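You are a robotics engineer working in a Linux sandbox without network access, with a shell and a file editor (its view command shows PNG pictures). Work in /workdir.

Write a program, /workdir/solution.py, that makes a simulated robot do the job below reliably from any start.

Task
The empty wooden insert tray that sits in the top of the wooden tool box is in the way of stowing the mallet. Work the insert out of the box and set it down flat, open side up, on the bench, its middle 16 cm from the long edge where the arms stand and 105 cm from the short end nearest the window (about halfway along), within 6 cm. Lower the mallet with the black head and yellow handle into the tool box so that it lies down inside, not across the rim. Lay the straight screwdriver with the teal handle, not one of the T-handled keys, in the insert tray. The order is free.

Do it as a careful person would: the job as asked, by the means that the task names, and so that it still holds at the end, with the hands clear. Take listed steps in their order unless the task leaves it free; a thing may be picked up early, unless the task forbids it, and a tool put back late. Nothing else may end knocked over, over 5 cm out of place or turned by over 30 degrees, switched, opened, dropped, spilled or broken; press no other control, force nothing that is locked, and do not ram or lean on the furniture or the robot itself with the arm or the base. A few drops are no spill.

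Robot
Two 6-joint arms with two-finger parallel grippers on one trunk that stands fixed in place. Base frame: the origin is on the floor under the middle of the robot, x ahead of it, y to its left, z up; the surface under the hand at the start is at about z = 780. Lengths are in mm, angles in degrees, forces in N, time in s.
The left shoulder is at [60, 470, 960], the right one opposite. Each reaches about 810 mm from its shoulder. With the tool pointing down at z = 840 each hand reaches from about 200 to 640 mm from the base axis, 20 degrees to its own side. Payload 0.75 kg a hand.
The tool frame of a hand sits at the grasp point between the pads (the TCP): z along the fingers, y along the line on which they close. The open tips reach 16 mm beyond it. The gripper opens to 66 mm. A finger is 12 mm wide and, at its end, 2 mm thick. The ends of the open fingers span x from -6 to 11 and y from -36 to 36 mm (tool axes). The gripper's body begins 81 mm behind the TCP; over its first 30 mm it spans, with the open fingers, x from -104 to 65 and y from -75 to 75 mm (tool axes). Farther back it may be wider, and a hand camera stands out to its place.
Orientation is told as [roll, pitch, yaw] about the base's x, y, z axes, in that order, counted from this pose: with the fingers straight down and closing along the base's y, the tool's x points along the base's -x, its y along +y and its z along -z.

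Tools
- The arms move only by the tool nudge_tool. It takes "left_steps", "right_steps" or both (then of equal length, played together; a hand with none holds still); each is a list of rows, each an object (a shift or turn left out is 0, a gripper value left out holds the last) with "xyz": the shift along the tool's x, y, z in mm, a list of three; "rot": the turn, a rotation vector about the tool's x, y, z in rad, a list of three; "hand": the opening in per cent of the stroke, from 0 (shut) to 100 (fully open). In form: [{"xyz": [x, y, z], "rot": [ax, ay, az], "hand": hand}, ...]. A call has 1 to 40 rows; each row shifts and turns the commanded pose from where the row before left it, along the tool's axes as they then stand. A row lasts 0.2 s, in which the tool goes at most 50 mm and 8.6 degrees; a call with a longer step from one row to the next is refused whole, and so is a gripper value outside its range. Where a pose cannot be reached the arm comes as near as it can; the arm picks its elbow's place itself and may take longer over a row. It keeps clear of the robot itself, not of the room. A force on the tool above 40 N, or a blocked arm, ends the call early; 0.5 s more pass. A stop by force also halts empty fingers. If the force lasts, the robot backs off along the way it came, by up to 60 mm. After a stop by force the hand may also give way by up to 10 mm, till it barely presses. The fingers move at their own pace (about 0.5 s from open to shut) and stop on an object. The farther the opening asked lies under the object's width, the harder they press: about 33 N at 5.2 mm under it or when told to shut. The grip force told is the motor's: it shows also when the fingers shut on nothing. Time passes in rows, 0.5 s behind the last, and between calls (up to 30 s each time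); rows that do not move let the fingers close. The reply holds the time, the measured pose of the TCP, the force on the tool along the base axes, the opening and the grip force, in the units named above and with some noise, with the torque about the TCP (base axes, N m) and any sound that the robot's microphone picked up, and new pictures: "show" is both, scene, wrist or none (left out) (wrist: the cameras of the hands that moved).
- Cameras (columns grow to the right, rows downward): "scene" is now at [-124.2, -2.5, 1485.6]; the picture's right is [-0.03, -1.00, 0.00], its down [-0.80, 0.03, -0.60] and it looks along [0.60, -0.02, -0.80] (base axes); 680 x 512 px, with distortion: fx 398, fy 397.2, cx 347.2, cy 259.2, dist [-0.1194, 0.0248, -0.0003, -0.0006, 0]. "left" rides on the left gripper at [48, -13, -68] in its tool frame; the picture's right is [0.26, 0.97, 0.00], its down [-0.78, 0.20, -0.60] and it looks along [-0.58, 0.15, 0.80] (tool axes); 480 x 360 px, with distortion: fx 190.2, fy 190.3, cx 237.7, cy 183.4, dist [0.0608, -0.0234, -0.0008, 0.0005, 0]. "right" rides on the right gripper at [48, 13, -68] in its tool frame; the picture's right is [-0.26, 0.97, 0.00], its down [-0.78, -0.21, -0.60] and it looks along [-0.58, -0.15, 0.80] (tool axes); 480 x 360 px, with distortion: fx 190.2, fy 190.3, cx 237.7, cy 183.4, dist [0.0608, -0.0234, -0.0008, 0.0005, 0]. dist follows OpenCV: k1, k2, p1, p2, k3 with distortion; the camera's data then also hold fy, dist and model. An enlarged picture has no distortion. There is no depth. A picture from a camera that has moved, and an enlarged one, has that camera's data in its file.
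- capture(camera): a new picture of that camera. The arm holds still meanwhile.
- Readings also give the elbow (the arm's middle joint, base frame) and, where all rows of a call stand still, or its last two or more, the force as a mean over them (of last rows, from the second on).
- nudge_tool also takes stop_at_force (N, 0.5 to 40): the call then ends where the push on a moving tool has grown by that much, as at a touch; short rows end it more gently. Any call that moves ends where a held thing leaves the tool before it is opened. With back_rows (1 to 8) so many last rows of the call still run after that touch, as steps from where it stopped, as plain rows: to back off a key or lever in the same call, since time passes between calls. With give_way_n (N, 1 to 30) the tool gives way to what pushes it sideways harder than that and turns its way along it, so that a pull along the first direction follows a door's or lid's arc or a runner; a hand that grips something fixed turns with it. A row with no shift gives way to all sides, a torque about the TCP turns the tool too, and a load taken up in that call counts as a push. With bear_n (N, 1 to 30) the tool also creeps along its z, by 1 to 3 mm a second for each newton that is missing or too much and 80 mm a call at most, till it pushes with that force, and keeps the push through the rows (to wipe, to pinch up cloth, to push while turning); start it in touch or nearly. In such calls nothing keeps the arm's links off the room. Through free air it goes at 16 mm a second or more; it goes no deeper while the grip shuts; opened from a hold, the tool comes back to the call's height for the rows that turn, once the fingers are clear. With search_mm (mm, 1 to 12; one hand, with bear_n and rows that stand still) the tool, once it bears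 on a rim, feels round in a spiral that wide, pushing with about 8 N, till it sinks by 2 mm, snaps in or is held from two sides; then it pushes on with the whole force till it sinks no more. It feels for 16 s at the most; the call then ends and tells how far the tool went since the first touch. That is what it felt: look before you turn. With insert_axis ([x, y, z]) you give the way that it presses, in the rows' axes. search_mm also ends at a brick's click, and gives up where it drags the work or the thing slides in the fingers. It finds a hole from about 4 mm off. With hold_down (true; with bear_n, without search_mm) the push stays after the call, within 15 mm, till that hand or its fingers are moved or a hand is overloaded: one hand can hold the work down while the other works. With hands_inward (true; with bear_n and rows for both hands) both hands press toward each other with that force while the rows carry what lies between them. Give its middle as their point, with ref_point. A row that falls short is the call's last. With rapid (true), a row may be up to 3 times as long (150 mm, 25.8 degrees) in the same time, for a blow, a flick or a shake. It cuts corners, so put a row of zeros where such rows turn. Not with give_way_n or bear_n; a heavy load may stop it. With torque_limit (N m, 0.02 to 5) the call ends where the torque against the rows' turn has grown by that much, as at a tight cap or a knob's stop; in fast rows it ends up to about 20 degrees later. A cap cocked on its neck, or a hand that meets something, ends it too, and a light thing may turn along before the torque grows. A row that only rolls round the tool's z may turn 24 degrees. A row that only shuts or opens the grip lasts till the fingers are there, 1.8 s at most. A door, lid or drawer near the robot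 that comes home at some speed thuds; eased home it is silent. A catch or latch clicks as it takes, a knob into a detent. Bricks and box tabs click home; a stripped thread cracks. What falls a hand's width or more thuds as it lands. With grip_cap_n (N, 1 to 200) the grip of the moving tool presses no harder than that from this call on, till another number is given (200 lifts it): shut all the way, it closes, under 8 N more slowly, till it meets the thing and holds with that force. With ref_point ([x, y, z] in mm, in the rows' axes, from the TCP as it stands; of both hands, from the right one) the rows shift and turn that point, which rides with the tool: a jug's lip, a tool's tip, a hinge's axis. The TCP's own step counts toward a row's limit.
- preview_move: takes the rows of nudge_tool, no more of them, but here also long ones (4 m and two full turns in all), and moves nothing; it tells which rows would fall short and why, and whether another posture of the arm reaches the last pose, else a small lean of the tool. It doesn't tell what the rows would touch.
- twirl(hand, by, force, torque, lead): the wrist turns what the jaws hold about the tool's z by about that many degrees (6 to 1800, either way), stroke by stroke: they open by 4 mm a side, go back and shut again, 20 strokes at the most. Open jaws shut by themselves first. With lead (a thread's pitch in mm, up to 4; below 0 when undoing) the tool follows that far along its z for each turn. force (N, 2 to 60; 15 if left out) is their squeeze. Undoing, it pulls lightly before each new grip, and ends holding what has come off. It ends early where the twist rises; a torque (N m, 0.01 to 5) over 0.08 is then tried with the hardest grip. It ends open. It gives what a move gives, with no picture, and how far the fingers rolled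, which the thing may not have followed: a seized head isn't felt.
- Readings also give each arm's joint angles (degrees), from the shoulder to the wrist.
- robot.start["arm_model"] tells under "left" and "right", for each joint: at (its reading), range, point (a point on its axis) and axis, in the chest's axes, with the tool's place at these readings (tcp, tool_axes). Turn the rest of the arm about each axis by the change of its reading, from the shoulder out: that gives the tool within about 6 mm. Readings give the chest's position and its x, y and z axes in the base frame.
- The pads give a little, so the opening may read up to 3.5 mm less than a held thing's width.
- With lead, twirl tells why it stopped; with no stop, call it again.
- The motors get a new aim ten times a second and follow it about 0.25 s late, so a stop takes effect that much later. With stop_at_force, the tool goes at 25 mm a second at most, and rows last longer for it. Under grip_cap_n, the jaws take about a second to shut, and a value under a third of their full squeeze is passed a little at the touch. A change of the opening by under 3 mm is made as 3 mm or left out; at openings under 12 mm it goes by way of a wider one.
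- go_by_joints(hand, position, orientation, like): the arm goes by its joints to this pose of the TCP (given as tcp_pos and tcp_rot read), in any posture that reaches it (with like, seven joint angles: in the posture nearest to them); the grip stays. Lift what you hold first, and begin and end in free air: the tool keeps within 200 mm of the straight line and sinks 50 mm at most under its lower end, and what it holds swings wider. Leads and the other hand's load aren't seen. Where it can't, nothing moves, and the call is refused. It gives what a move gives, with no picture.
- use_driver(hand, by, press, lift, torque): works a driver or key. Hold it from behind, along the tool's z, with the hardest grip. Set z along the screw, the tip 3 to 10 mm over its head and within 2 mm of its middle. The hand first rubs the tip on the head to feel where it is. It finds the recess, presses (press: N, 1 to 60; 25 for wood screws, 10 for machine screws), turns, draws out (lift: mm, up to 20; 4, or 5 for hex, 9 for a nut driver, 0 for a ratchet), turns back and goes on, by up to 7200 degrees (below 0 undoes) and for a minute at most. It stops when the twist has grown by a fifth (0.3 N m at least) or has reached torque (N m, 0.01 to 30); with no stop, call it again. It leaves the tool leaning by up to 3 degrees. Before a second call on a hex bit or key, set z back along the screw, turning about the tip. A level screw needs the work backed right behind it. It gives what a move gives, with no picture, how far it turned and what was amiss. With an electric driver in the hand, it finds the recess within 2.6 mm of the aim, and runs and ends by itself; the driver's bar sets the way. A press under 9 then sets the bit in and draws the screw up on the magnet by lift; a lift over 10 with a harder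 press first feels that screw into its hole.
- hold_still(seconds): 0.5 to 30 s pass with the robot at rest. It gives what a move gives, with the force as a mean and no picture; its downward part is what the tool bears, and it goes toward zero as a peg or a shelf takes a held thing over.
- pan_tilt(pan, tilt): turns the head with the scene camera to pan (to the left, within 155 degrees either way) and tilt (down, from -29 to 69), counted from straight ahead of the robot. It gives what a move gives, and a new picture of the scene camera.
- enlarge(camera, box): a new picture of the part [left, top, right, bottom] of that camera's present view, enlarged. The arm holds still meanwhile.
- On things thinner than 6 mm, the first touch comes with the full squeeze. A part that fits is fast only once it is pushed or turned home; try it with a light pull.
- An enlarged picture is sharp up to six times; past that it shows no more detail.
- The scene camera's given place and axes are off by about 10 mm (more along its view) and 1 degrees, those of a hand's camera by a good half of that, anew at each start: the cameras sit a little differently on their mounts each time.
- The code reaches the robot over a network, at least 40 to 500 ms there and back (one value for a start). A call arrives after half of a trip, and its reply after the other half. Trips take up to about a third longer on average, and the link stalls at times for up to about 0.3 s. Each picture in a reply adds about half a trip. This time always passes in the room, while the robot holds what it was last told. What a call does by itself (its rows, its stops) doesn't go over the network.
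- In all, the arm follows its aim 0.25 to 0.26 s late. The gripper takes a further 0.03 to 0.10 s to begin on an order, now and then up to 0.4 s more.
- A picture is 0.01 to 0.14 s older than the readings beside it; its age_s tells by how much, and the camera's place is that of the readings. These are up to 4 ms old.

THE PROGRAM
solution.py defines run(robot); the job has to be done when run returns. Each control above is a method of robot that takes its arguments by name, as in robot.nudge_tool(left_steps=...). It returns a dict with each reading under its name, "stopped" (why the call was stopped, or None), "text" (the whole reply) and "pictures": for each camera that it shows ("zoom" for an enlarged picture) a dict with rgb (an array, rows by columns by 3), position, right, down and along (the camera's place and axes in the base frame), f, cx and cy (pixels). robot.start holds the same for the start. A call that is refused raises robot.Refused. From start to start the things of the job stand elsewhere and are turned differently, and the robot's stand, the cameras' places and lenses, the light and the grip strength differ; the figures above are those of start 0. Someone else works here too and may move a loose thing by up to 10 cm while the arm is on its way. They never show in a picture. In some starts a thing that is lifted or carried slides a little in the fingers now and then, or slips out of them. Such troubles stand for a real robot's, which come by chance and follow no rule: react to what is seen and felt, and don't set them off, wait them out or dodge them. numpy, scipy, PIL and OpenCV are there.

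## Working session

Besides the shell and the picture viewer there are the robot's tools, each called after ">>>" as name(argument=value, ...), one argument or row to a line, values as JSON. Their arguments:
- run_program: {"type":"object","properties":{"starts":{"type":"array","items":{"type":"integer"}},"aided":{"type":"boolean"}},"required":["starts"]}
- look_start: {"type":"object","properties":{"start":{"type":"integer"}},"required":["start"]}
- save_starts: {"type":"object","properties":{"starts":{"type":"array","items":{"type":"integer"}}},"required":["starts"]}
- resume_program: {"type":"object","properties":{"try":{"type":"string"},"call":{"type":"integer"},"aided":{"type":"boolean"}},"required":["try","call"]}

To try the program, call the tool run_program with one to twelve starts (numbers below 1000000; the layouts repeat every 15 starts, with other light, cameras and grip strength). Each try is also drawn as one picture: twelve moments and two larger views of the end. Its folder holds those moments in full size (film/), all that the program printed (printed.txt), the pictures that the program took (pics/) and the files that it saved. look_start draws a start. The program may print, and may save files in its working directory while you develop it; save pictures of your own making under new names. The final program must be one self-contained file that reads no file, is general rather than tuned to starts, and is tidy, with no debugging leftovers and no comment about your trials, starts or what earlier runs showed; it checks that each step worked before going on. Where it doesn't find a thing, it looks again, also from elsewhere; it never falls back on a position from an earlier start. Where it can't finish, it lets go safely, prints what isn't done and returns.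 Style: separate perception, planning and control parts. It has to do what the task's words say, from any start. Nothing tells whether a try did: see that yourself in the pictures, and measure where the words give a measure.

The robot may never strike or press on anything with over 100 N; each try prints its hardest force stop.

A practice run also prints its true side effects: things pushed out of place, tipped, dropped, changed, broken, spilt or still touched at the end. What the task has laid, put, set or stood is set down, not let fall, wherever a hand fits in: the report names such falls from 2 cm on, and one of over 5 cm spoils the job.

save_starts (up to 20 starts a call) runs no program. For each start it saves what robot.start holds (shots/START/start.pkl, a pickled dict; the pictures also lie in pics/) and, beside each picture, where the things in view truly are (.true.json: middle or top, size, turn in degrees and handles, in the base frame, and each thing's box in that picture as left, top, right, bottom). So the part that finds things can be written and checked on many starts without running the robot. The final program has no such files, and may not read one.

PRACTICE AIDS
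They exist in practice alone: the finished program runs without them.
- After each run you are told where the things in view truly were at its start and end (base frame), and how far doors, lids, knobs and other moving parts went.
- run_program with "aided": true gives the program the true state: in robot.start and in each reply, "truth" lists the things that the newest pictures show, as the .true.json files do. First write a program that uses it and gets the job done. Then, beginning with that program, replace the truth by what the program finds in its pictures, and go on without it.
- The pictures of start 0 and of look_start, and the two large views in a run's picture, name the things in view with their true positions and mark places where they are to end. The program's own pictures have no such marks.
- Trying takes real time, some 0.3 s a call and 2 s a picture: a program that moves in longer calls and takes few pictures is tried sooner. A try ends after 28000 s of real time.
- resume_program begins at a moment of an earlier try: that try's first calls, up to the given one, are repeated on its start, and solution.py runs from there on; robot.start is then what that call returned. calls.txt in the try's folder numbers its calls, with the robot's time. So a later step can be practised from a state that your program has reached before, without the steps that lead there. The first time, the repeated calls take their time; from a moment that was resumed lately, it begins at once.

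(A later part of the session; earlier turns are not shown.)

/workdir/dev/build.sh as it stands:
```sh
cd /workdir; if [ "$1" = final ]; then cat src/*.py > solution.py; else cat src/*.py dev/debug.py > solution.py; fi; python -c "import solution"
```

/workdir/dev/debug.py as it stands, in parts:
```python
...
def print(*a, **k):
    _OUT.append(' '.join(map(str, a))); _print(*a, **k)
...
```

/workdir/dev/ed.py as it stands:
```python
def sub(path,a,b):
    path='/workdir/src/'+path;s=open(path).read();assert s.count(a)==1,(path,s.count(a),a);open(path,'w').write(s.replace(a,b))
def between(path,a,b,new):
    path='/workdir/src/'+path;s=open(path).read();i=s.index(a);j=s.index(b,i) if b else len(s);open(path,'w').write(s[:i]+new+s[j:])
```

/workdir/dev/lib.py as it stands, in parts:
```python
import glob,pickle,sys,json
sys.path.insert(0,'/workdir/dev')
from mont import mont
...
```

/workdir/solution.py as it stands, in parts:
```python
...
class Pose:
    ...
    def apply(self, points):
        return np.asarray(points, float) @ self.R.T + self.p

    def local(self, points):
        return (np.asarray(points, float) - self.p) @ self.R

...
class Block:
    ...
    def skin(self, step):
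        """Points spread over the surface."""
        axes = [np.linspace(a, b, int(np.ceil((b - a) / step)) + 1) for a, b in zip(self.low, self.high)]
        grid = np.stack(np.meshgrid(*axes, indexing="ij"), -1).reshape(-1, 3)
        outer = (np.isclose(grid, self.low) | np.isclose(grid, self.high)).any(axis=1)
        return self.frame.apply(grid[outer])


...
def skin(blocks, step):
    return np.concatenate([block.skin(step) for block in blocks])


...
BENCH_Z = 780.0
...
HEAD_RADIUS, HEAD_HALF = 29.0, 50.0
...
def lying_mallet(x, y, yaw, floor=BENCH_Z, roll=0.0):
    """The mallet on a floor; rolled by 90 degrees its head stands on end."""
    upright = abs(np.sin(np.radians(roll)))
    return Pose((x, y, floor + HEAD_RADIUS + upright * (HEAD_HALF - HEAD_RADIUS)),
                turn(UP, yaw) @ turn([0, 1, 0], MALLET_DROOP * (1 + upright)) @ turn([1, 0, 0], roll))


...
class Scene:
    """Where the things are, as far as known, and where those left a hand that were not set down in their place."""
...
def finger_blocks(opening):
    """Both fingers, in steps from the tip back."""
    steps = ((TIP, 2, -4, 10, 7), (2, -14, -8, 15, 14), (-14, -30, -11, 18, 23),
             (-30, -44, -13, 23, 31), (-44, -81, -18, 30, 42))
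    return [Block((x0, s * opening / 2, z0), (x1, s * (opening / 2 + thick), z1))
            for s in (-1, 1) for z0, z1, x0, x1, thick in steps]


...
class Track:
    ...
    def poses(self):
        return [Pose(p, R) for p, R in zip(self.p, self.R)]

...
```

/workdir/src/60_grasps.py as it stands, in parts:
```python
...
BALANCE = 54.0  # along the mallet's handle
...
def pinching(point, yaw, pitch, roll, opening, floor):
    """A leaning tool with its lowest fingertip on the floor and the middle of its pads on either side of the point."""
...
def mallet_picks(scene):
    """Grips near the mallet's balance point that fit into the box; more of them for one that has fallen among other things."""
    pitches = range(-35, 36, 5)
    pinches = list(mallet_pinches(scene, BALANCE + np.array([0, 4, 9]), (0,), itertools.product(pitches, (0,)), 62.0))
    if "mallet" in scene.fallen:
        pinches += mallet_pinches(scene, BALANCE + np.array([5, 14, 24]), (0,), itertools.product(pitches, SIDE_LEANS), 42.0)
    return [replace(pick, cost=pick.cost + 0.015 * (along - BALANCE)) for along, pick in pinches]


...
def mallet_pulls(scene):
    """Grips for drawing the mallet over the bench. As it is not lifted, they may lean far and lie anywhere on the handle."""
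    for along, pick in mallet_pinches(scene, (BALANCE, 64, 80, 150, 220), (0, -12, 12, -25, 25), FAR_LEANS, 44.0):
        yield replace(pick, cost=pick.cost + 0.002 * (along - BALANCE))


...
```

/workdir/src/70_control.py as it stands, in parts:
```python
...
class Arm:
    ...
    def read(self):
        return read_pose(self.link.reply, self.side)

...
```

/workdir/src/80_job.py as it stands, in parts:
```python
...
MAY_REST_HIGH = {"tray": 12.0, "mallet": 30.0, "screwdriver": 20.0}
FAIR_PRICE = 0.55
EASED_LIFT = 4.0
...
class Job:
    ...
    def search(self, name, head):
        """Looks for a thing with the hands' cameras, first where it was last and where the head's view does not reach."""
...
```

```bash
cd /workdir && python dev/brief.py 036 | grep -A16 "start30[679]\|start327" | cut -c1-170 | head -75; grep -h "mallet_pick\|held mallet\|jaws 0.*1[89]\.\|Trying" runs/036_start327/dbg.txt runs/036_start309/dbg.txt | cut -c1-150
```

```text
036_start306 
  15 r tray_pull 0.20 t35 f2 w5.8 f-1 
  33 l tray_pick 0.24 t10 f3 w5.5 h(2,2°) h(16,1°) f-3 
  57 r mallet_pick 0.45 t20 f1 w19.2 h(49 -0 -6;0°) h(49 -0 -5;0°) s f0 s s f7 
  94 l screwdriver_pick 0.39 t31 s f3 w15.8 h(10 -3 13;2°) !left 
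   !! Trying again: the screwdriver has slipped out. 
  116 l screwdriver_pick 0.19 t14 f-1 w15.8 h(22 -3 14;1°) h(22 -2 13;1°) h(21 -3 12;0°) s f1
036_start307 
  15 r tray_pull 0.26 t35 s s f2 w5.6 f2 
  35 l tray_pick 0.61 t15 f2 w5.6 h(3,2°) h(9,3°) f-5 
  62 r mallet_pick 0.30 t5 s f2 w19.2 h(57 -0 -6;1°) h(58 0 -8;1°) s f0 s f8 no-mal no-mal 
  98 l screwdriver_pick 0.45 t14 no-scr 
   !! Trying again: the screwdriver is not where it was. no-mal no-mal no-mal no-scr no-scr VIEW 
  113 l screwdriver_pick 0.79 t14 
  116 l screwdriver_pick 0.66 t14 s f4 w16.0 h(27 2 13;1°) h(27 2 14;0°) s f-1 no-mal no-mal
036_start308 
  15 l tray_pull 0.62 t35 
  15 r tray_pull 0.56 t35 s s f4 w5.9 f-0 
  36 l tray_pick 0.02 t5 f1 w5.6 h(2,1°) h(5,1°) s f-2 
  58 r mallet_pull 1.03 t44 f2 w25.7 s f-3 
  80 r mallet_pick 0.70 t15 
  80 r mallet_pull 0.14 t18 f2 w19.5 f-0 
  98 r mallet_pick 0.08 t0 f1 w18.6 h(56 -0 -8;1°) h(56 -0 -8;0°) s f-0 s f9 no-malH no-mal 
  132 l screwdriver_pick 0.29 t10 f2 w16.1 h(0 0 8;0°) h(0 -0 7;0°) s f0 no-mal
036_start309 
  15 r tray_pull 0.19 t30 f3 w5.8 f-1 
  33 l tray_pick 0.14 t10 f1 w5.8 h(12,6°) h(9,3°) s f-2 
  58 r mallet_pick 0.10 t10 f2 w19.2 h(60 -0 -5;15°) s s f12 
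   !! Trying again: the mallet could not be carried to its place in this grip. 
  84 r mallet_pick 0.14 t10 s f2 w19.2 h(59 0 -4;13°) h(60 0 -3;2°) s s f-1 s f6 
  123 l screwdriver_pick 0.61 t41 f3 w16.0 h(29 -3 13;1°) h(29 -3 14;1°) s f1
036_start315 
  15 r tray_pull 0.10 t25 f0 w5.6 f-0 
  33 l tray_pick 0.37 t0 f1 w5.7 h(2,1°) h(8,2°) f-6 
  58 r mallet_pick 0.24 t20 f0 w19.1 h(49 -0 -7;1°) h(49 -0 -7;0°) s f-1 s f8 
  94 l screwdriver_pick 0.71 t10 f3 w15.9 h(3 -2 13;1°) h(3 -2 14;1°) f-4
036_start325 no-scr no-scr no-scr no-scr VIEW 
  21 r tray_pull 0.15 t30 f2 w5.6 f0 
  40 l tray_pick 0.24 t10 f2 w5.6 h(3,0°) h(6,1°) s f-0 
  66 r mallet_pick 0.55 t0 f2 w18.9 h(57 0 -7;1°) h(57 1 -6;2°) s f-0 s s f4 
  103 l screwdriver_pick 0.52 t41 f2 w16.1 h(29 -3 13;2°) h(30 -2 14;2°) s f-1
--
036_start327 
  15 r tray_pull 0.06 t15 f1 w5.6 f1 
  33 l tray_pick 0.15 t5 s f1 w5.9 h(6,2°) h(6,2°) s f2 
  60 r mallet_pick 0.44 t15 f2 w19.3 h(65 0 -3;17°) s f6 
   !! Trying again: the mallet could not be carried to its place in this grip. 
  87 r mallet_pick 0.42 t15 
  87 r mallet_pull 0.02 t8 f2 w19.0 f-1 
  107 r mallet_pick 0.00 t0 f2 w18.8 h(60 -0 -1;26°) s f17 
   !! Trying again: the mallet could not be carried to its place in this grip. 
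  132 r mallet_pick 0.00 t0 f2 w18.8 h(54 0 -8;1°) h(53 0 -7;2°) f0 s f4 
  164 l screwdriver_pick 0.28 t22 f2 w16.2 h(10 -3 14;2°) !left 
   !! Trying again: the screwdriver has slipped out. 
  185 l screwdriver_pick 0.10 t10 f4 w16.5 h(1 -0 8;1°) h(0 -0 8;0°) s f1
036_start342 
  15 r tray_pull 0.06 t15 s s f2 w5.4 f2 
  35 l tray_pick 0.38 t5 f1 w5.4 h(3,1°) h(4,1°) s f-1 
  59 r mallet_pick 0.41 t15 
[60] pick r mallet_pick 0.44 [ 606.1 -349.2 799.4] x178 t15>178 (3s)
[70] jaws 0 -> 19.3 F [-20. -5. 8.] grip 23.4 dz -0.7
[74] held mallet [65. 0.1 -3.1] d [ -1. -16.9 -0.7] hand [ 5.3 -2.4 0.5 0.2 2.5 0.8] tilt 11.2
Trying again: the mallet could not be carried to its place in this grip.
[87] pick r mallet_pick 0.42 [ 604.9 -348.5 799.4] x178 t15>178 (9s)
[97] jaws 0 -> 19.0 F [-18. -5. 9.] grip 22.9 dz 0.1
[107] pick r mallet_pick 0.00 [ 392.5 -375.2 796.4] x178 t0>179
[117] jaws 0 -> 18.8 F [-3. -3. 8.] grip 23.9 dz -1.4
[120] held mallet [60.1 -0.5 -1.1] d [ -1.8 -26.3 0. ] hand [ 0.3 -0.2 -2.5 -0.1 1. -1.1] tilt 21.7
Trying again: the mallet could not be carried to its place in this grip.
[132] pick r mallet_pick 0.00 [ 388.5 -375.4 797. ] x178 t0>178
[142] jaws 0 -> 18.8 F [ -8. -10. 15.] grip 22.8 dz -1.1
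[145] held mallet [53.8 0.1 -7.5] d [-1.4 -0. -0.8] hand [ 1.6 0.2 -3.7 -0. 1.1 -0.9] tilt 5.2
[148] held mallet [53.1 0.5 -6.7] d [-1.3 -2.1 0.2] hand [-4.2 0. -0.9 0.1 -2.2 1.4] tilt 3.5
Trying again: the screwdriver has slipped out.
[58] pick r mallet_pick 0.10 [ 542.1 -340.1 798.3] x-170 t10>-170
[67] jaws 0 -> 19.2 F [-6. -2. 9.] grip 24.1 dz 1.1
[71] held mallet [59.6 -0.1 -5.4] d [ 0.3 -15.1 0.5] hand [ 3.4 -4.8 -5.8 0.1 0.3 0.4] tilt 11.6
Trying again: the mallet could not be carried to its place in this grip.
[84] pick r mallet_pick 0.14 [ 542.4 -343.1 798.3] x-170 t10>-170
[96] jaws 0 -> 19.2 F [-14. -6. 8.] grip 23.6 dz 1.1
[100] held mallet [58.8 0.4 -4.1] d [ -0.9 -13. 0.1] hand [-1.2 0.1 -6. 0. -0.6 0. ] tilt 10.4
[103] held mallet [59.8 0.5 -3.3] d [-0.5 -2.3 0.4] hand [-3.7 -1.7 2.1 -0. -0.8 2.6] tilt 21.4
```

```bash
cd /workdir && python - <<'EOF'
import re,glob
rows=[]
for f in sorted(glob.glob('runs/0[23]*/dbg.txt')):
    L=open(f).read().split('\n'); grip=None; first=False; pick=None
    for l in L:
        m=re.search(r'pick . mallet_pick (\S+) .* t(\d+)>',l)
        if m: pick=m.group(2)
        m=re.search(r'jaws 0 -> (\S+) .*grip (\S+)',l)
        if m: grip=float(m.group(2)); w=float(m.group(1)); first=True
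        m=re.search(r'held mallet \[ *(\S+) +(\S+) +(\S+?) *\] d \[ *(\S+) +(\S+) +(\S+?) *\]',l)
        if m and first:
            first=False; rows.append((grip<28, float(m.group(1)), float(m.group(3)), float(m.group(5)), grip, pick, f[5:17]))
for weak in (True,False):
    print('weak' if weak else 'strong')
    print(' '.join(f"{r[1]:.0f}:{r[3]:.0f}" for r in sorted(rows) if r[0]==weak))
print(sorted(round(r[4]) for r in rows))
EOF
```

```text
weak
49:1 49:1 49:1 49:-0 50:2 50:1 52:1 54:-0 54:-0 54:1 56:0 56:0 56:-1 57:-0 57:-0 57:-0 57:-12 58:-1 58:-0 58:-0 58:-1 59:-13 59:0 60:-0 60:-15 60:-11 60:-26 60:-13 62:-2 63:-17 64:-14 64:9 64:-12 65:9 65:-17 65:-19 69:16
strong
39:4 46:0 47:2 47:-1 47:2 48:2 48:1 48:1 48:1 49:1 49:-0 49:1 49:1 49:1 49:1 49:1 49:-4 49:1 52:1 53:-2 54:1 55:-0 55:-1 55:-1 55:-1 56:1 56:0 56:0 56:-1 56:-0 56:1 56:-1 57:1 57:1 57:-0 57:1 57:-0 57:-1 58:1 58:-1 58:2 58:1 58:0 58:1 58:-1 58:-2 58:0 58:2 58:-11 59:1 59:1 59:1 59:-2 59:-1 59:1 59:-0 59:-10 60:1 60:-0 60:-1 60:0 60:-0 60:-1 61:1 61:1 61:5 61:-0 61:-1 63:-1 63:-0 63:-1 64:-1 65:6 65:-0 66:6 66:-15 66:-24 67:0 67:-2 67:-2 68:-14 68:-1 72:-0
[20, 20, 21, 21, 21, 22, 22, 22, 22, 22, 22, 22, 23, 23, 23, 23, 23, 23, 23, 23, 24, 24, 24, 24, 24, 24, 24, 24, 24, 24, 26, 26, 26, 26, 27, 27, 28, 28, 28, 29, 29, 29, 29, 30, 30, 30, 30, 30, 31, 31, 31, 31, 31, 31, 32, 32, 32, 32, 32, 32, 32, 33, 33, 33, 33, 33, 33, 33, 33, 33, 33, 33, 33, 33, 33, 33, 33, 33, 33, 33, 33, 33, 33, 33, 33, 33, 33, 33, 33, 33, 33, 33, 33, 33, 33, 33, 33, 33, 33, 33, 33, 33, 33, 33, 33, 33, 33, 33, 33, 33, 33, 33, 33, 33, 33, 33, 33, 34, 34, 34]
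```

```bash
cd /workdir && cat > dev/t80.py <<'EOF'
import sys; sys.path.insert(0,'/workdir')
from solution import *
sc=Scene(); sc.poses['mallet']=m=lying_mallet(500,-300,0)
fingers=skin(finger_blocks(62.0),4)
for flip in (0,180):
    print('flip',flip)
    for along in (46,48,50,52,54,58):
        row=[]
        for pitch in range(-25,26,5):
            tool=pinching(m.apply((along,0,0)),flip,pitch,0,62.0,BENCH_Z)
            x,y,z=m.local(tool.apply(fingers)).T
            row.append(np.maximum(np.hypot(x,z)-HEAD_RADIUS,np.abs(y)-HEAD_HALF).min())
        print(along,np.round(row).astype(int), 'tcp x at pitch0', m.local(pinching(m.apply((along,0,0)),flip,0,0,62.0,BENCH_Z).p).round(1))
EOF
python dev/t80.py; grep -rn "BALANCE" backup/*/60_grasps.py | grep "^[^ ]*BALANCE *[=,]" | cut -c1-140 | head -20
```

```text
flip 0
46 [-6 -2  0  2  3  3  4  4  5  4  3] tcp x at pitch0 [43.5  0.  -9.7]
48 [-4 -1  1  3  5  5  6  6  7  6  5] tcp x at pitch0 [45.5  0.  -9.6]
50 [-3  0  3  5  7  7  8  8  9  8  7] tcp x at pitch0 [47.5  0.  -9.5]
52 [-2  2  5  7  9  9 10 10 11 10  9] tcp x at pitch0 [49.5  0.  -9.4]
54 [-1  3  7  9 11 11 12 12 13 12 11] tcp x at pitch0 [51.5  0.  -9.3]
58 [ 2  6 10 12 14 15 16 16 17 16 15] tcp x at pitch0 [55.5  0.  -9.1]
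flip 180
46 [  2   3   4   3   3   2   0  -2  -4  -6 -10] tcp x at pitch0 [49.5  0.  -9.4]
48 [ 4  5  6  5  5  4  2  0 -3 -5 -9] tcp x at pitch0 [51.5  0.  -9.3]
50 [ 6  7  8  7  7  6  4  1 -1 -4 -9] tcp x at pitch0 [53.5  0.  -9.2]
52 [ 8  9 10  9  9  8  5  3  1 -3 -7] tcp x at pitch0 [55.5  0.  -9.1]
54 [10 11 12 11 11  9  7  5  2 -2 -6] tcp x at pitch0 [57.5  0.  -9. ]
58 [14 15 16 15 15 13 11  8  4  0 -4] tcp x at pitch0 [61.5  0.  -8.8]
backup/src_023/60_grasps.py:8:BALANCE = 54.0  # along the mallet's handle
backup/src_025pre/60_grasps.py:10:BALANCE = 54.0  # along the mallet's handle
backup/src_030/60_grasps.py:9:BALANCE = 54.0  # along the mallet's handle
backup/src_032/60_grasps.py:9:BALANCE = 54.0  # along the mallet's handle
backup/src_034/60_grasps.py:9:BALANCE = 54.0  # along the mallet's handle
backup/src_036/60_grasps.py:9:BALANCE = 54.0  # along the mallet's handle
```

```bash
cd /workdir && cat > /tmp/e4.py <<'EOF'
import sys; sys.path.insert(0,'/workdir/dev')
from ed import *
sub('60_grasps.py', 'BALANCE = 54.0  # along', 'BALANCE = 50.0  # along')
sub('60_grasps.py', 'BALANCE + np.array([0, 4, 9]), (0,), itertools.product(pitches, (0,)), 62.0))', 'BALANCE + np.array([0, 2, 4, 8, 13]), (0,), itertools.product(pitches, (0,)), 62.0))')
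sub('60_grasps.py', 'BALANCE + np.array([5, 14, 24])', 'BALANCE + np.array([9, 18, 28])')
sub('60_grasps.py', '(BALANCE, 64, 80, 150, 220)', 'BALANCE + np.array([4, 14, 30, 100, 170])')
EOF
python /tmp/e4.py; awk 'length > 128 {print FILENAME": "$0}' src/*.py; sed -n '/^def mallet_picks/,/^def mallet_slide/p;/^def mallet_pulls/,/^def mallet_places/p' src/60_grasps.py
```

```text
def mallet_picks(scene):
    """Grips near the mallet's balance point that fit into the box; more of them for one that has fallen among other things."""
    pitches = range(-35, 36, 5)
    pinches = list(mallet_pinches(scene, BALANCE + np.array([0, 2, 4, 8, 13]), (0,), itertools.product(pitches, (0,)), 62.0))
    if "mallet" in scene.fallen:
        pinches += mallet_pinches(scene, BALANCE + np.array([9, 18, 28]), (0,), itertools.product(pitches, SIDE_LEANS), 42.0)
    return [replace(pick, cost=pick.cost + 0.015 * (along - BALANCE)) for along, pick in pinches]


def mallet_slide(scene):
def mallet_pulls(scene):
    """Grips for drawing the mallet over the bench. As it is not lifted, they may lean far and lie anywhere on the handle."""
    for along, pick in mallet_pinches(scene, BALANCE + np.array([4, 14, 30, 100, 170]), (0, -12, 12, -25, 25), FAR_LEANS, 44.0):
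        yield replace(pick, cost=pick.cost + 0.002 * (along - BALANCE))


def mallet_places(scene):
```

```bash
cd /workdir && sed -i 's/np.array(\[0, 2, 4, 8, 13\])/np.array([0, 3, 7, 13])/' src/60_grasps.py && sh dev/build.sh && echo ok
```

```text
ok
```

>>> run_program(
  starts=[327,309,312,242,300,311],
  aided=true,
)

```text
start 327: the program ran to its end; ended at 374 s after 169 calls; force stops 0; side effects: none; picture: runs/037_start327/film.png
truly, at the start (base frame, mm): tool tray middle [328.0, 42.0, 942.0], turned -92.0 degrees; stone workbench top [800.0, 290.0, 780.0], turned -90.0 degrees; rubber mallet middle [680.0, -351.0, 809.0], turned 178.0 degrees; wooden tool box middle [332.0, -47.0, 869.0], turned -92.0 degrees; teal screwdriver middle [586.0, 202.0, 789.0], turned -127.0 degrees; tool tray top [328.0, 42.0, 934.0], turned -92.0 degrees; adjustable spanner middle [242.0, -109.0, 798.0], turned -91.0 degrees; long T-handle hex key middle [311.0, 24.0, 795.0], turned -98.0 degrees; 13 mm spanner middle [381.0, 5.0, 794.0], turned -80.0 degrees; long red screwdriver middle [417.0, -108.0, 800.0], turned -93.0 degrees
truly, at the end (base frame, mm): tool tray middle [343.0, 282.0, 794.0], turned -92.0 degrees; stone workbench top [800.0, 290.0, 780.0], turned -90.0 degrees; rubber mallet middle [320.0, -43.0, 828.0], turned -93.0 degrees; wooden tool box middle [332.0, -47.0, 869.0], turned -92.0 degrees; teal screwdriver middle [340.0, 276.0, 795.0], turned -139.0 degrees; tool tray top [343.0, 282.0, 786.0], turned -92.0 degrees; primer bulb middle [395.0, 738.0, 873.0], slid to -0.0 (shut 0.0, open 6.0); clutch rotor middle [425.0, 675.0, 840.0], turned to -0.0 degrees (shut 0.0, open 360.0); stripped engine middle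 [451.0, 697.0, 844.0], turned -90.0 degrees; choke lever middle [437.0, 771.0, 893.0], turned to 0.0 degrees (shut 0.0, open 60.0); spark plug middle [508.0, -608.0, 791.0], turned -78.0 degrees; short T-spanner middle [544.0, 510.0, 786.0], turned 18.0 degrees; spark plug middle [547.0, -618.0, 790.0], turned -107.0 degrees
truly, parts that move: primer bulb slides from 0 (shut) to 6 (open) mm: -0 at the start, -0 to -0 on the way, -0 at the end; clutch rotor turns from 0 (shut) to 360 (open) degrees: -0 at the start, -0 to -0 on the way, -0 at the end; choke lever turns from 0 (shut) to 60 (open) degrees: 0 at the start, 0 to 0 on the way, 0 at the end; clutch drum turns from 0 (shut) to 360 (open) degrees: 0 at the start, 0 to 0 on the way, 0 at the end; clutch rotor turns from 0 (shut) to 360 (open) degrees: -0 at the start, -0 to -0 on the way, -0 at the end; clutch rotor turns from 0 (shut) to 360 (open) degrees: 0 at the start, 0 to 0 on the way, 0 at the end
Trying again: the mallet could not be carried to its place in this grip.
Done.

start 309: the program ran to its end; ended at 295 s after 146 calls; force stops 0; side effects: none; picture: runs/037_start309/film.png
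truly, at the start (base frame, mm): tool tray middle [390.0, 69.0, 942.0], turned -90.0 degrees; stone workbench top [850.0, 340.0, 780.0], turned -90.0 degrees; rubber mallet middle [618.0, -320.0, 809.0], turned -170.0 degrees; wooden tool box middle [397.0, -20.0, 869.0], turned -90.0 degrees; teal screwdriver middle [681.0, 241.0, 789.0], turned -148.0 degrees; tool tray top [390.0, 69.0, 934.0], turned -90.0 degrees; adjustable spanner middle [309.0, -85.0, 798.0], turned -89.0 degrees; long T-handle hex key middle [374.0, 50.0, 795.0], turned -96.0 degrees; 13 mm spanner middle [444.0, 34.0, 794.0], turned -78.0 degrees; long red screwdriver middle [485.0, -78.0, 800.0], turned -91.0 degrees
truly, at the end (base frame, mm): tool tray middle [399.0, 331.0, 794.0], turned -90.0 degrees; stone workbench top [850.0, 340.0, 780.0], turned -90.0 degrees; rubber mallet middle [392.0, -19.0, 826.0], turned -89.0 degrees; wooden tool box middle [397.0, -20.0, 869.0], turned -90.0 degrees; teal screwdriver middle [389.0, 325.0, 795.0], turned -134.0 degrees; tool tray top [399.0, 331.0, 786.0], turned -90.0 degrees; clutch rotor middle [475.0, 725.0, 840.0], turned to -0.0 degrees (shut 0.0, open 360.0); primer bulb middle [445.0, 788.0, 873.0], slid to -0.0 (shut 0.0, open 6.0); stripped engine middle [501.0, 747.0, 844.0], turned -90.0 degrees; spark plug middle [558.0, -558.0, 791.0], turned -78.0 degrees; choke lever middle [487.0, 821.0, 893.0], turned to 0.0 degrees (shut 0.0, open 60.0)
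truly, parts that move: clutch rotor turns from 0 (shut) to 360 (open) degrees: -0 at the start, -0 to -0 on the way, -0 at the end; primer bulb slides from 0 (shut) to 6 (open) mm: -0 at the start, -0 to -0 on the way, -0 at the end; choke lever turns from 0 (shut) to 60 (open) degrees: 0 at the start, 0 to 0 on the way, 0 at the end; clutch drum turns from 0 (shut) to 360 (open) degrees: 0 at the start, 0 to 0 on the way, 0 at the end; clutch rotor turns from 0 (shut) to 360 (open) degrees: -0 at the start, -0 to -0 on the way, -0 at the end; clutch rotor turns from 0 (shut) to 360 (open) degrees: 0 at the start, 0 to 0 on the way, 0 at the end
Trying again: the mallet has moved.
Done.

start 312: the program ran to its end; ended at 379 s after 166 calls; force stops 0; side effects: none; picture: runs/037_start312/film.png
truly, at the start (base frame, mm): tool tray middle [328.0, 42.0, 942.0], turned -92.0 degrees; stone workbench top [800.0, 290.0, 780.0], turned -90.0 degrees; rubber mallet middle [680.0, -351.0, 809.0], turned 178.0 degrees; wooden tool box middle [332.0, -47.0, 869.0], turned -92.0 degrees; teal screwdriver middle [586.0, 202.0, 789.0], turned -127.0 degrees; tool tray top [328.0, 42.0, 934.0], turned -92.0 degrees; adjustable spanner middle [242.0, -109.0, 798.0], turned -91.0 degrees; long T-handle hex key middle [311.0, 24.0, 795.0], turned -98.0 degrees; 13 mm spanner middle [381.0, 5.0, 794.0], turned -80.0 degrees; long red screwdriver middle [417.0, -108.0, 800.0], turned -93.0 degrees
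truly, at the end (base frame, mm): tool tray middle [347.0, 290.0, 794.0], turned -90.0 degrees; stone workbench top [800.0, 290.0, 780.0], turned -90.0 degrees; rubber mallet middle [323.0, -42.0, 826.0], turned -92.0 degrees; wooden tool box middle [332.0, -47.0, 869.0], turned -92.0 degrees; teal screwdriver middle [343.0, 291.0, 795.0], turned -135.0 degrees; tool tray top [347.0, 290.0, 786.0], turned -90.0 degrees; primer bulb middle [395.0, 738.0, 873.0], slid to -0.0 (shut 0.0, open 6.0); clutch rotor middle [425.0, 675.0, 840.0], turned to -0.0 degrees (shut 0.0, open 360.0); stripped engine middle [451.0, 697.0, 844.0], turned -90.0 degrees; choke lever middle [437.0, 771.0, 893.0], turned to 0.0 degrees (shut 0.0, open 60.0); spark plug middle [508.0, -608.0, 791.0], turned -78.0 degrees; short T-spanner middle [544.0, 510.0, 786.0], turned 18.0 degrees; spark plug middle [547.0, -618.0, 790.0], turned -107.0 degrees
truly, parts that move: clutch rotor turns from 0 (shut) to 360 (open) degrees: -0 at the start, -0 to -0 on the way, -0 at the end; primer bulb slides from 0 (shut) to 6 (open) mm: -0 at the start, -0 to -0 on the way, -0 at the end; choke lever turns from 0 (shut) to 60 (open) degrees: 0 at the start, 0 to 0 on the way, 0 at the end; clutch rotor turns from 0 (shut) to 360 (open) degrees: -0 at the start, -0 to -0 on the way, -0 at the end; clutch drum turns from 0 (shut) to 360 (open) degrees: 0 at the start, 0 to 0 on the way, 0 at the end; clutch rotor turns from 0 (shut) to 360 (open) degrees: 0 at the start, 0 to 0 on the way, 0 at the end
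Trying again: the mallet could not be carried to its place in this grip.
Done.

start 242: the program ran to its end; ended at 407 s after 179 calls; force stops 0; side effects: none; picture: runs/037_start242/film.png
truly, at the start (base frame, mm): tool tray middle [390.0, 119.0, 942.0], turned -90.0 degrees; stone workbench top [850.0, 390.0, 780.0], turned -90.0 degrees; rubber mallet middle [598.0, -301.0, 809.0], turned -2.0 degrees; wooden tool box middle [397.0, 30.0, 869.0], turned -90.0 degrees; teal screwdriver middle [647.0, 315.0, 789.0], turned 168.0 degrees; tool tray top [390.0, 119.0, 934.0], turned -90.0 degrees; adjustable spanner middle [309.0, -35.0, 798.0], turned -89.0 degrees; long T-handle hex key middle [374.0, 100.0, 795.0], turned -96.0 degrees; 13 mm spanner middle [444.0, 84.0, 794.0], turned -78.0 degrees; long red screwdriver middle [485.0, -28.0, 800.0], turned -91.0 degrees
truly, at the end (base frame, mm): tool tray middle [399.0, 382.0, 794.0], turned -90.0 degrees; stone workbench top [850.0, 390.0, 780.0], turned -90.0 degrees; rubber mallet middle [394.0, 22.0, 826.0], turned -88.0 degrees; wooden tool box middle [397.0, 30.0, 869.0], turned -90.0 degrees; teal screwdriver middle [400.0, 381.0, 795.0], turned -136.0 degrees; tool tray top [399.0, 382.0, 786.0], turned -90.0 degrees; spark plug middle [558.0, -509.0, 791.0], turned -78.0 degrees; clutch rotor middle [475.0, 775.0, 840.0], turned to -0.0 degrees (shut 0.0, open 360.0); primer bulb middle [445.0, 837.0, 873.0], slid to -0.0 (shut 0.0, open 6.0)
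truly, parts that move: clutch rotor turns from 0 (shut) to 360 (open) degrees: -0 at the start, -0 to -0 on the way, -0 at the end; primer bulb slides from 0 (shut) to 6 (open) mm: -0 at the start, -0 to -0 on the way, -0 at the end; clutch drum turns from 0 (shut) to 360 (open) degrees: 0 at the start, 0 to 0 on the way, 0 at the end; clutch rotor turns from 0 (shut) to 360 (open) degrees: -0 at the start, -0 to -0 on the way, -0 at the end; clutch rotor turns from 0 (shut) to 360 (open) degrees: 0 at the start, 0 to 0 on the way, 0 at the end
Trying again: the mallet could not be carried to its place in this grip.
Done.

start 300: the program ran to its end; ended at 219 s after 120 calls; force stops 0; side effects: none; picture: runs/037_start300/film.png
truly, at the start (base frame, mm): tool tray middle [340.0, 69.0, 942.0], turned -90.0 degrees; stone workbench top [800.0, 340.0, 780.0], turned -90.0 degrees; rubber mallet middle [480.0, -365.0, 809.0], turned 20.0 degrees; wooden tool box middle [347.0, -20.0, 869.0], turned -90.0 degrees; teal screwdriver middle [492.0, 334.0, 789.0], turned 89.0 degrees; tool tray top [340.0, 69.0, 934.0], turned -90.0 degrees; adjustable spanner middle [259.0, -85.0, 798.0], turned -89.0 degrees; long red screwdriver middle [435.0, -78.0, 800.0], turned -91.0 degrees; 13 mm spanner middle [394.0, 34.0, 794.0], turned -78.0 degrees
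truly, at the end (base frame, mm): tool tray middle [336.0, 328.0, 794.0], turned -89.0 degrees; stone workbench top [800.0, 340.0, 780.0], turned -90.0 degrees; rubber mallet middle [347.0, -21.0, 826.0], turned -92.0 degrees; wooden tool box middle [347.0, -20.0, 869.0], turned -90.0 degrees; teal screwdriver middle [335.0, 326.0, 795.0], turned 136.0 degrees; tool tray top [336.0, 328.0, 786.0], turned -89.0 degrees; clutch rotor middle [425.0, 725.0, 840.0], turned to -0.0 degrees (shut 0.0, open 360.0); primer bulb middle [395.0, 787.0, 873.0], slid to -0.0 (shut 0.0, open 6.0); stripped engine middle [451.0, 747.0, 844.0], turned -90.0 degrees; spark plug middle [508.0, -559.0, 791.0], turned -78.0 degrees; choke lever middle [437.0, 821.0, 893.0], turned to 0.0 degrees (shut 0.0, open 60.0); spark plug middle [547.0, -568.0, 790.0], turned -107.0 degrees; short T-spanner middle [544.0, 560.0, 786.0], turned 18.0 degrees; steel parts tray middle [540.0, -590.0, 791.0], turned -86.0 degrees
truly, parts that move: clutch rotor turns from 0 (shut) to 360 (open) degrees: -0 at the start, -0 to -0 on the way, -0 at the end; primer bulb slides from 0 (shut) to 6 (open) mm: -0 at the start, -0 to -0 on the way, -0 at the end; choke lever turns from 0 (shut) to 60 (open) degrees: 0 at the start, 0 to 0 on the way, 0 at the end; clutch drum turns from 0 (shut) to 360 (open) degrees: 0 at the start, 0 to 0 on the way, 0 at the end
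Done.

start 311: the program ran to its end; ended at 342 s after 147 calls; force stops 0; side effects: none; picture: runs/037_start311/film.png
truly, at the start (base frame, mm): tool tray middle [440.0, 119.0, 942.0], turned -90.0 degrees; stone workbench top [900.0, 390.0, 780.0], turned -90.0 degrees; rubber mallet middle [607.0, -351.0, 809.0], turned -176.0 degrees; wooden tool box middle [447.0, 30.0, 869.0], turned -90.0 degrees; teal screwdriver middle [657.0, 307.0, 789.0], turned 105.0 degrees; tool tray top [440.0, 119.0, 934.0], turned -90.0 degrees; adjustable spanner middle [359.0, -35.0, 798.0], turned -89.0 degrees; 13 mm spanner middle [494.0, 84.0, 794.0], turned -78.0 degrees; long red screwdriver middle [535.0, -28.0, 800.0], turned -91.0 degrees
truly, at the end (base frame, mm): tool tray middle [446.0, 385.0, 794.0], turned -90.0 degrees; stone workbench top [900.0, 390.0, 780.0], turned -90.0 degrees; rubber mallet middle [442.0, 29.0, 826.0], turned -89.0 degrees; wooden tool box middle [447.0, 30.0, 869.0], turned -90.0 degrees; teal screwdriver middle [450.0, 383.0, 795.0], turned 46.0 degrees; tool tray top [446.0, 385.0, 786.0], turned -90.0 degrees
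truly, parts that move: clutch drum turns from 0 (shut) to 360 (open) degrees: 0 at the start, 0 to 0 on the way, 0 at the end; clutch rotor turns from 0 (shut) to 360 (open) degrees: 0 at the start, 0 to 0 on the way, -0 at the end; clutch rotor turns from 0 (shut) to 360 (open) degrees: -0 at the start, -0 to -0 on the way, -0 at the end; primer bulb slides from 0 (shut) to 6 (open) mm: -0 at the start, -0 to -0 on the way, -0 at the end; clutch rotor turns from 0 (shut) to 360 (open) degrees: 0 at the start, 0 to 0 on the way, 0 at the end
Done.
```

```bash
cd /workdir && python dev/brief.py 037 | grep "start\|mallet" | cut -c1-170
```

```text
037_start242 
  58 r mallet_pick 1.72 t25 
  58 r mallet_pull 0.17 t24 f-0 w19.5 f-4 
  77 r mallet_pick 0.26 t0 f2 w18.9 h(54 0 -8;0°) h(56 0 -1;24°) s f25 
   !! Trying again: the mallet could not be carried to its place in this grip. 
  105 r mallet_pick 0.36 t5 f2 w18.9 h(55 -0 -7;1°) h(60 0 -9;14°) s s s s f0 s s f13 
037_start300 
  59 r mallet_pick 0.18 t20 f2 w19.2 h(44 -1 -4;1°) h(44 -0 -5;0°) s f1 s f7 
037_start309 
  57 r mallet_pick 0.16 t10 
  60 r mallet_pick 1.10 t15 
   !! Trying again: the mallet has moved. 
  63 r mallet_pick 0.89 t15 
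  63 r mallet_pull 0.22 t29 f1 w23.5 f1 
  82 r mallet_pick 0.07 t0 f2 w18.7 h(50 1 -8;0°) h(49 1 -7;0°) s f2 s f7 
037_start311 no-scr no-scr VIEW 
  63 r mallet_pick 0.62 t10 
  63 r mallet_pull 0.01 t0 f-1 w18.8 f1 
  80 r mallet_pick 0.73 t5 f2 w18.8 h(54 -0 -8;1°) h(55 -0 -8;0°) s f1 s s f8 
037_start312 
  58 r mallet_pick 0.51 t15 f2 w19.4 h(63 -0 -5;19°) s f10 
   !! Trying again: the mallet could not be carried to its place in this grip. 
  83 r mallet_pick 0.57 t15 
  83 r mallet_pull 0.03 t8 f2 w19.1 f-2 
  102 r mallet_pick 0.03 t5 s f3 w18.9 h(53 0 -6;1°) h(53 -0 -8;2°) f-1 s f4 
037_start327 
  65 r mallet_pick 0.53 t15 s f2 w19.3 h(63 -0 -4;16°) s f7 
   !! Trying again: the mallet could not be carried to its place in this grip. 
  89 r mallet_pick 0.49 t15 
  89 r mallet_pull 0.03 t8 s f1 w19.0 f2 
  108 r mallet_pick 0.03 t5 f2 w18.8 h(52 -0 1;5°) h(52 0 -0;5°) f-1 s s f5 
```

```bash
cd /workdir && sed -i 's/^FAIR_PRICE = 0.55/FAIR_PRICE = 0.45/' src/80_job.py && sh dev/build.sh && cp -r src backup/src_038 && df -h /workdir | tail -1 && du -sh runs
```

```text
/dev/vda        252G   13G   69G  16% /
12G	runs
```

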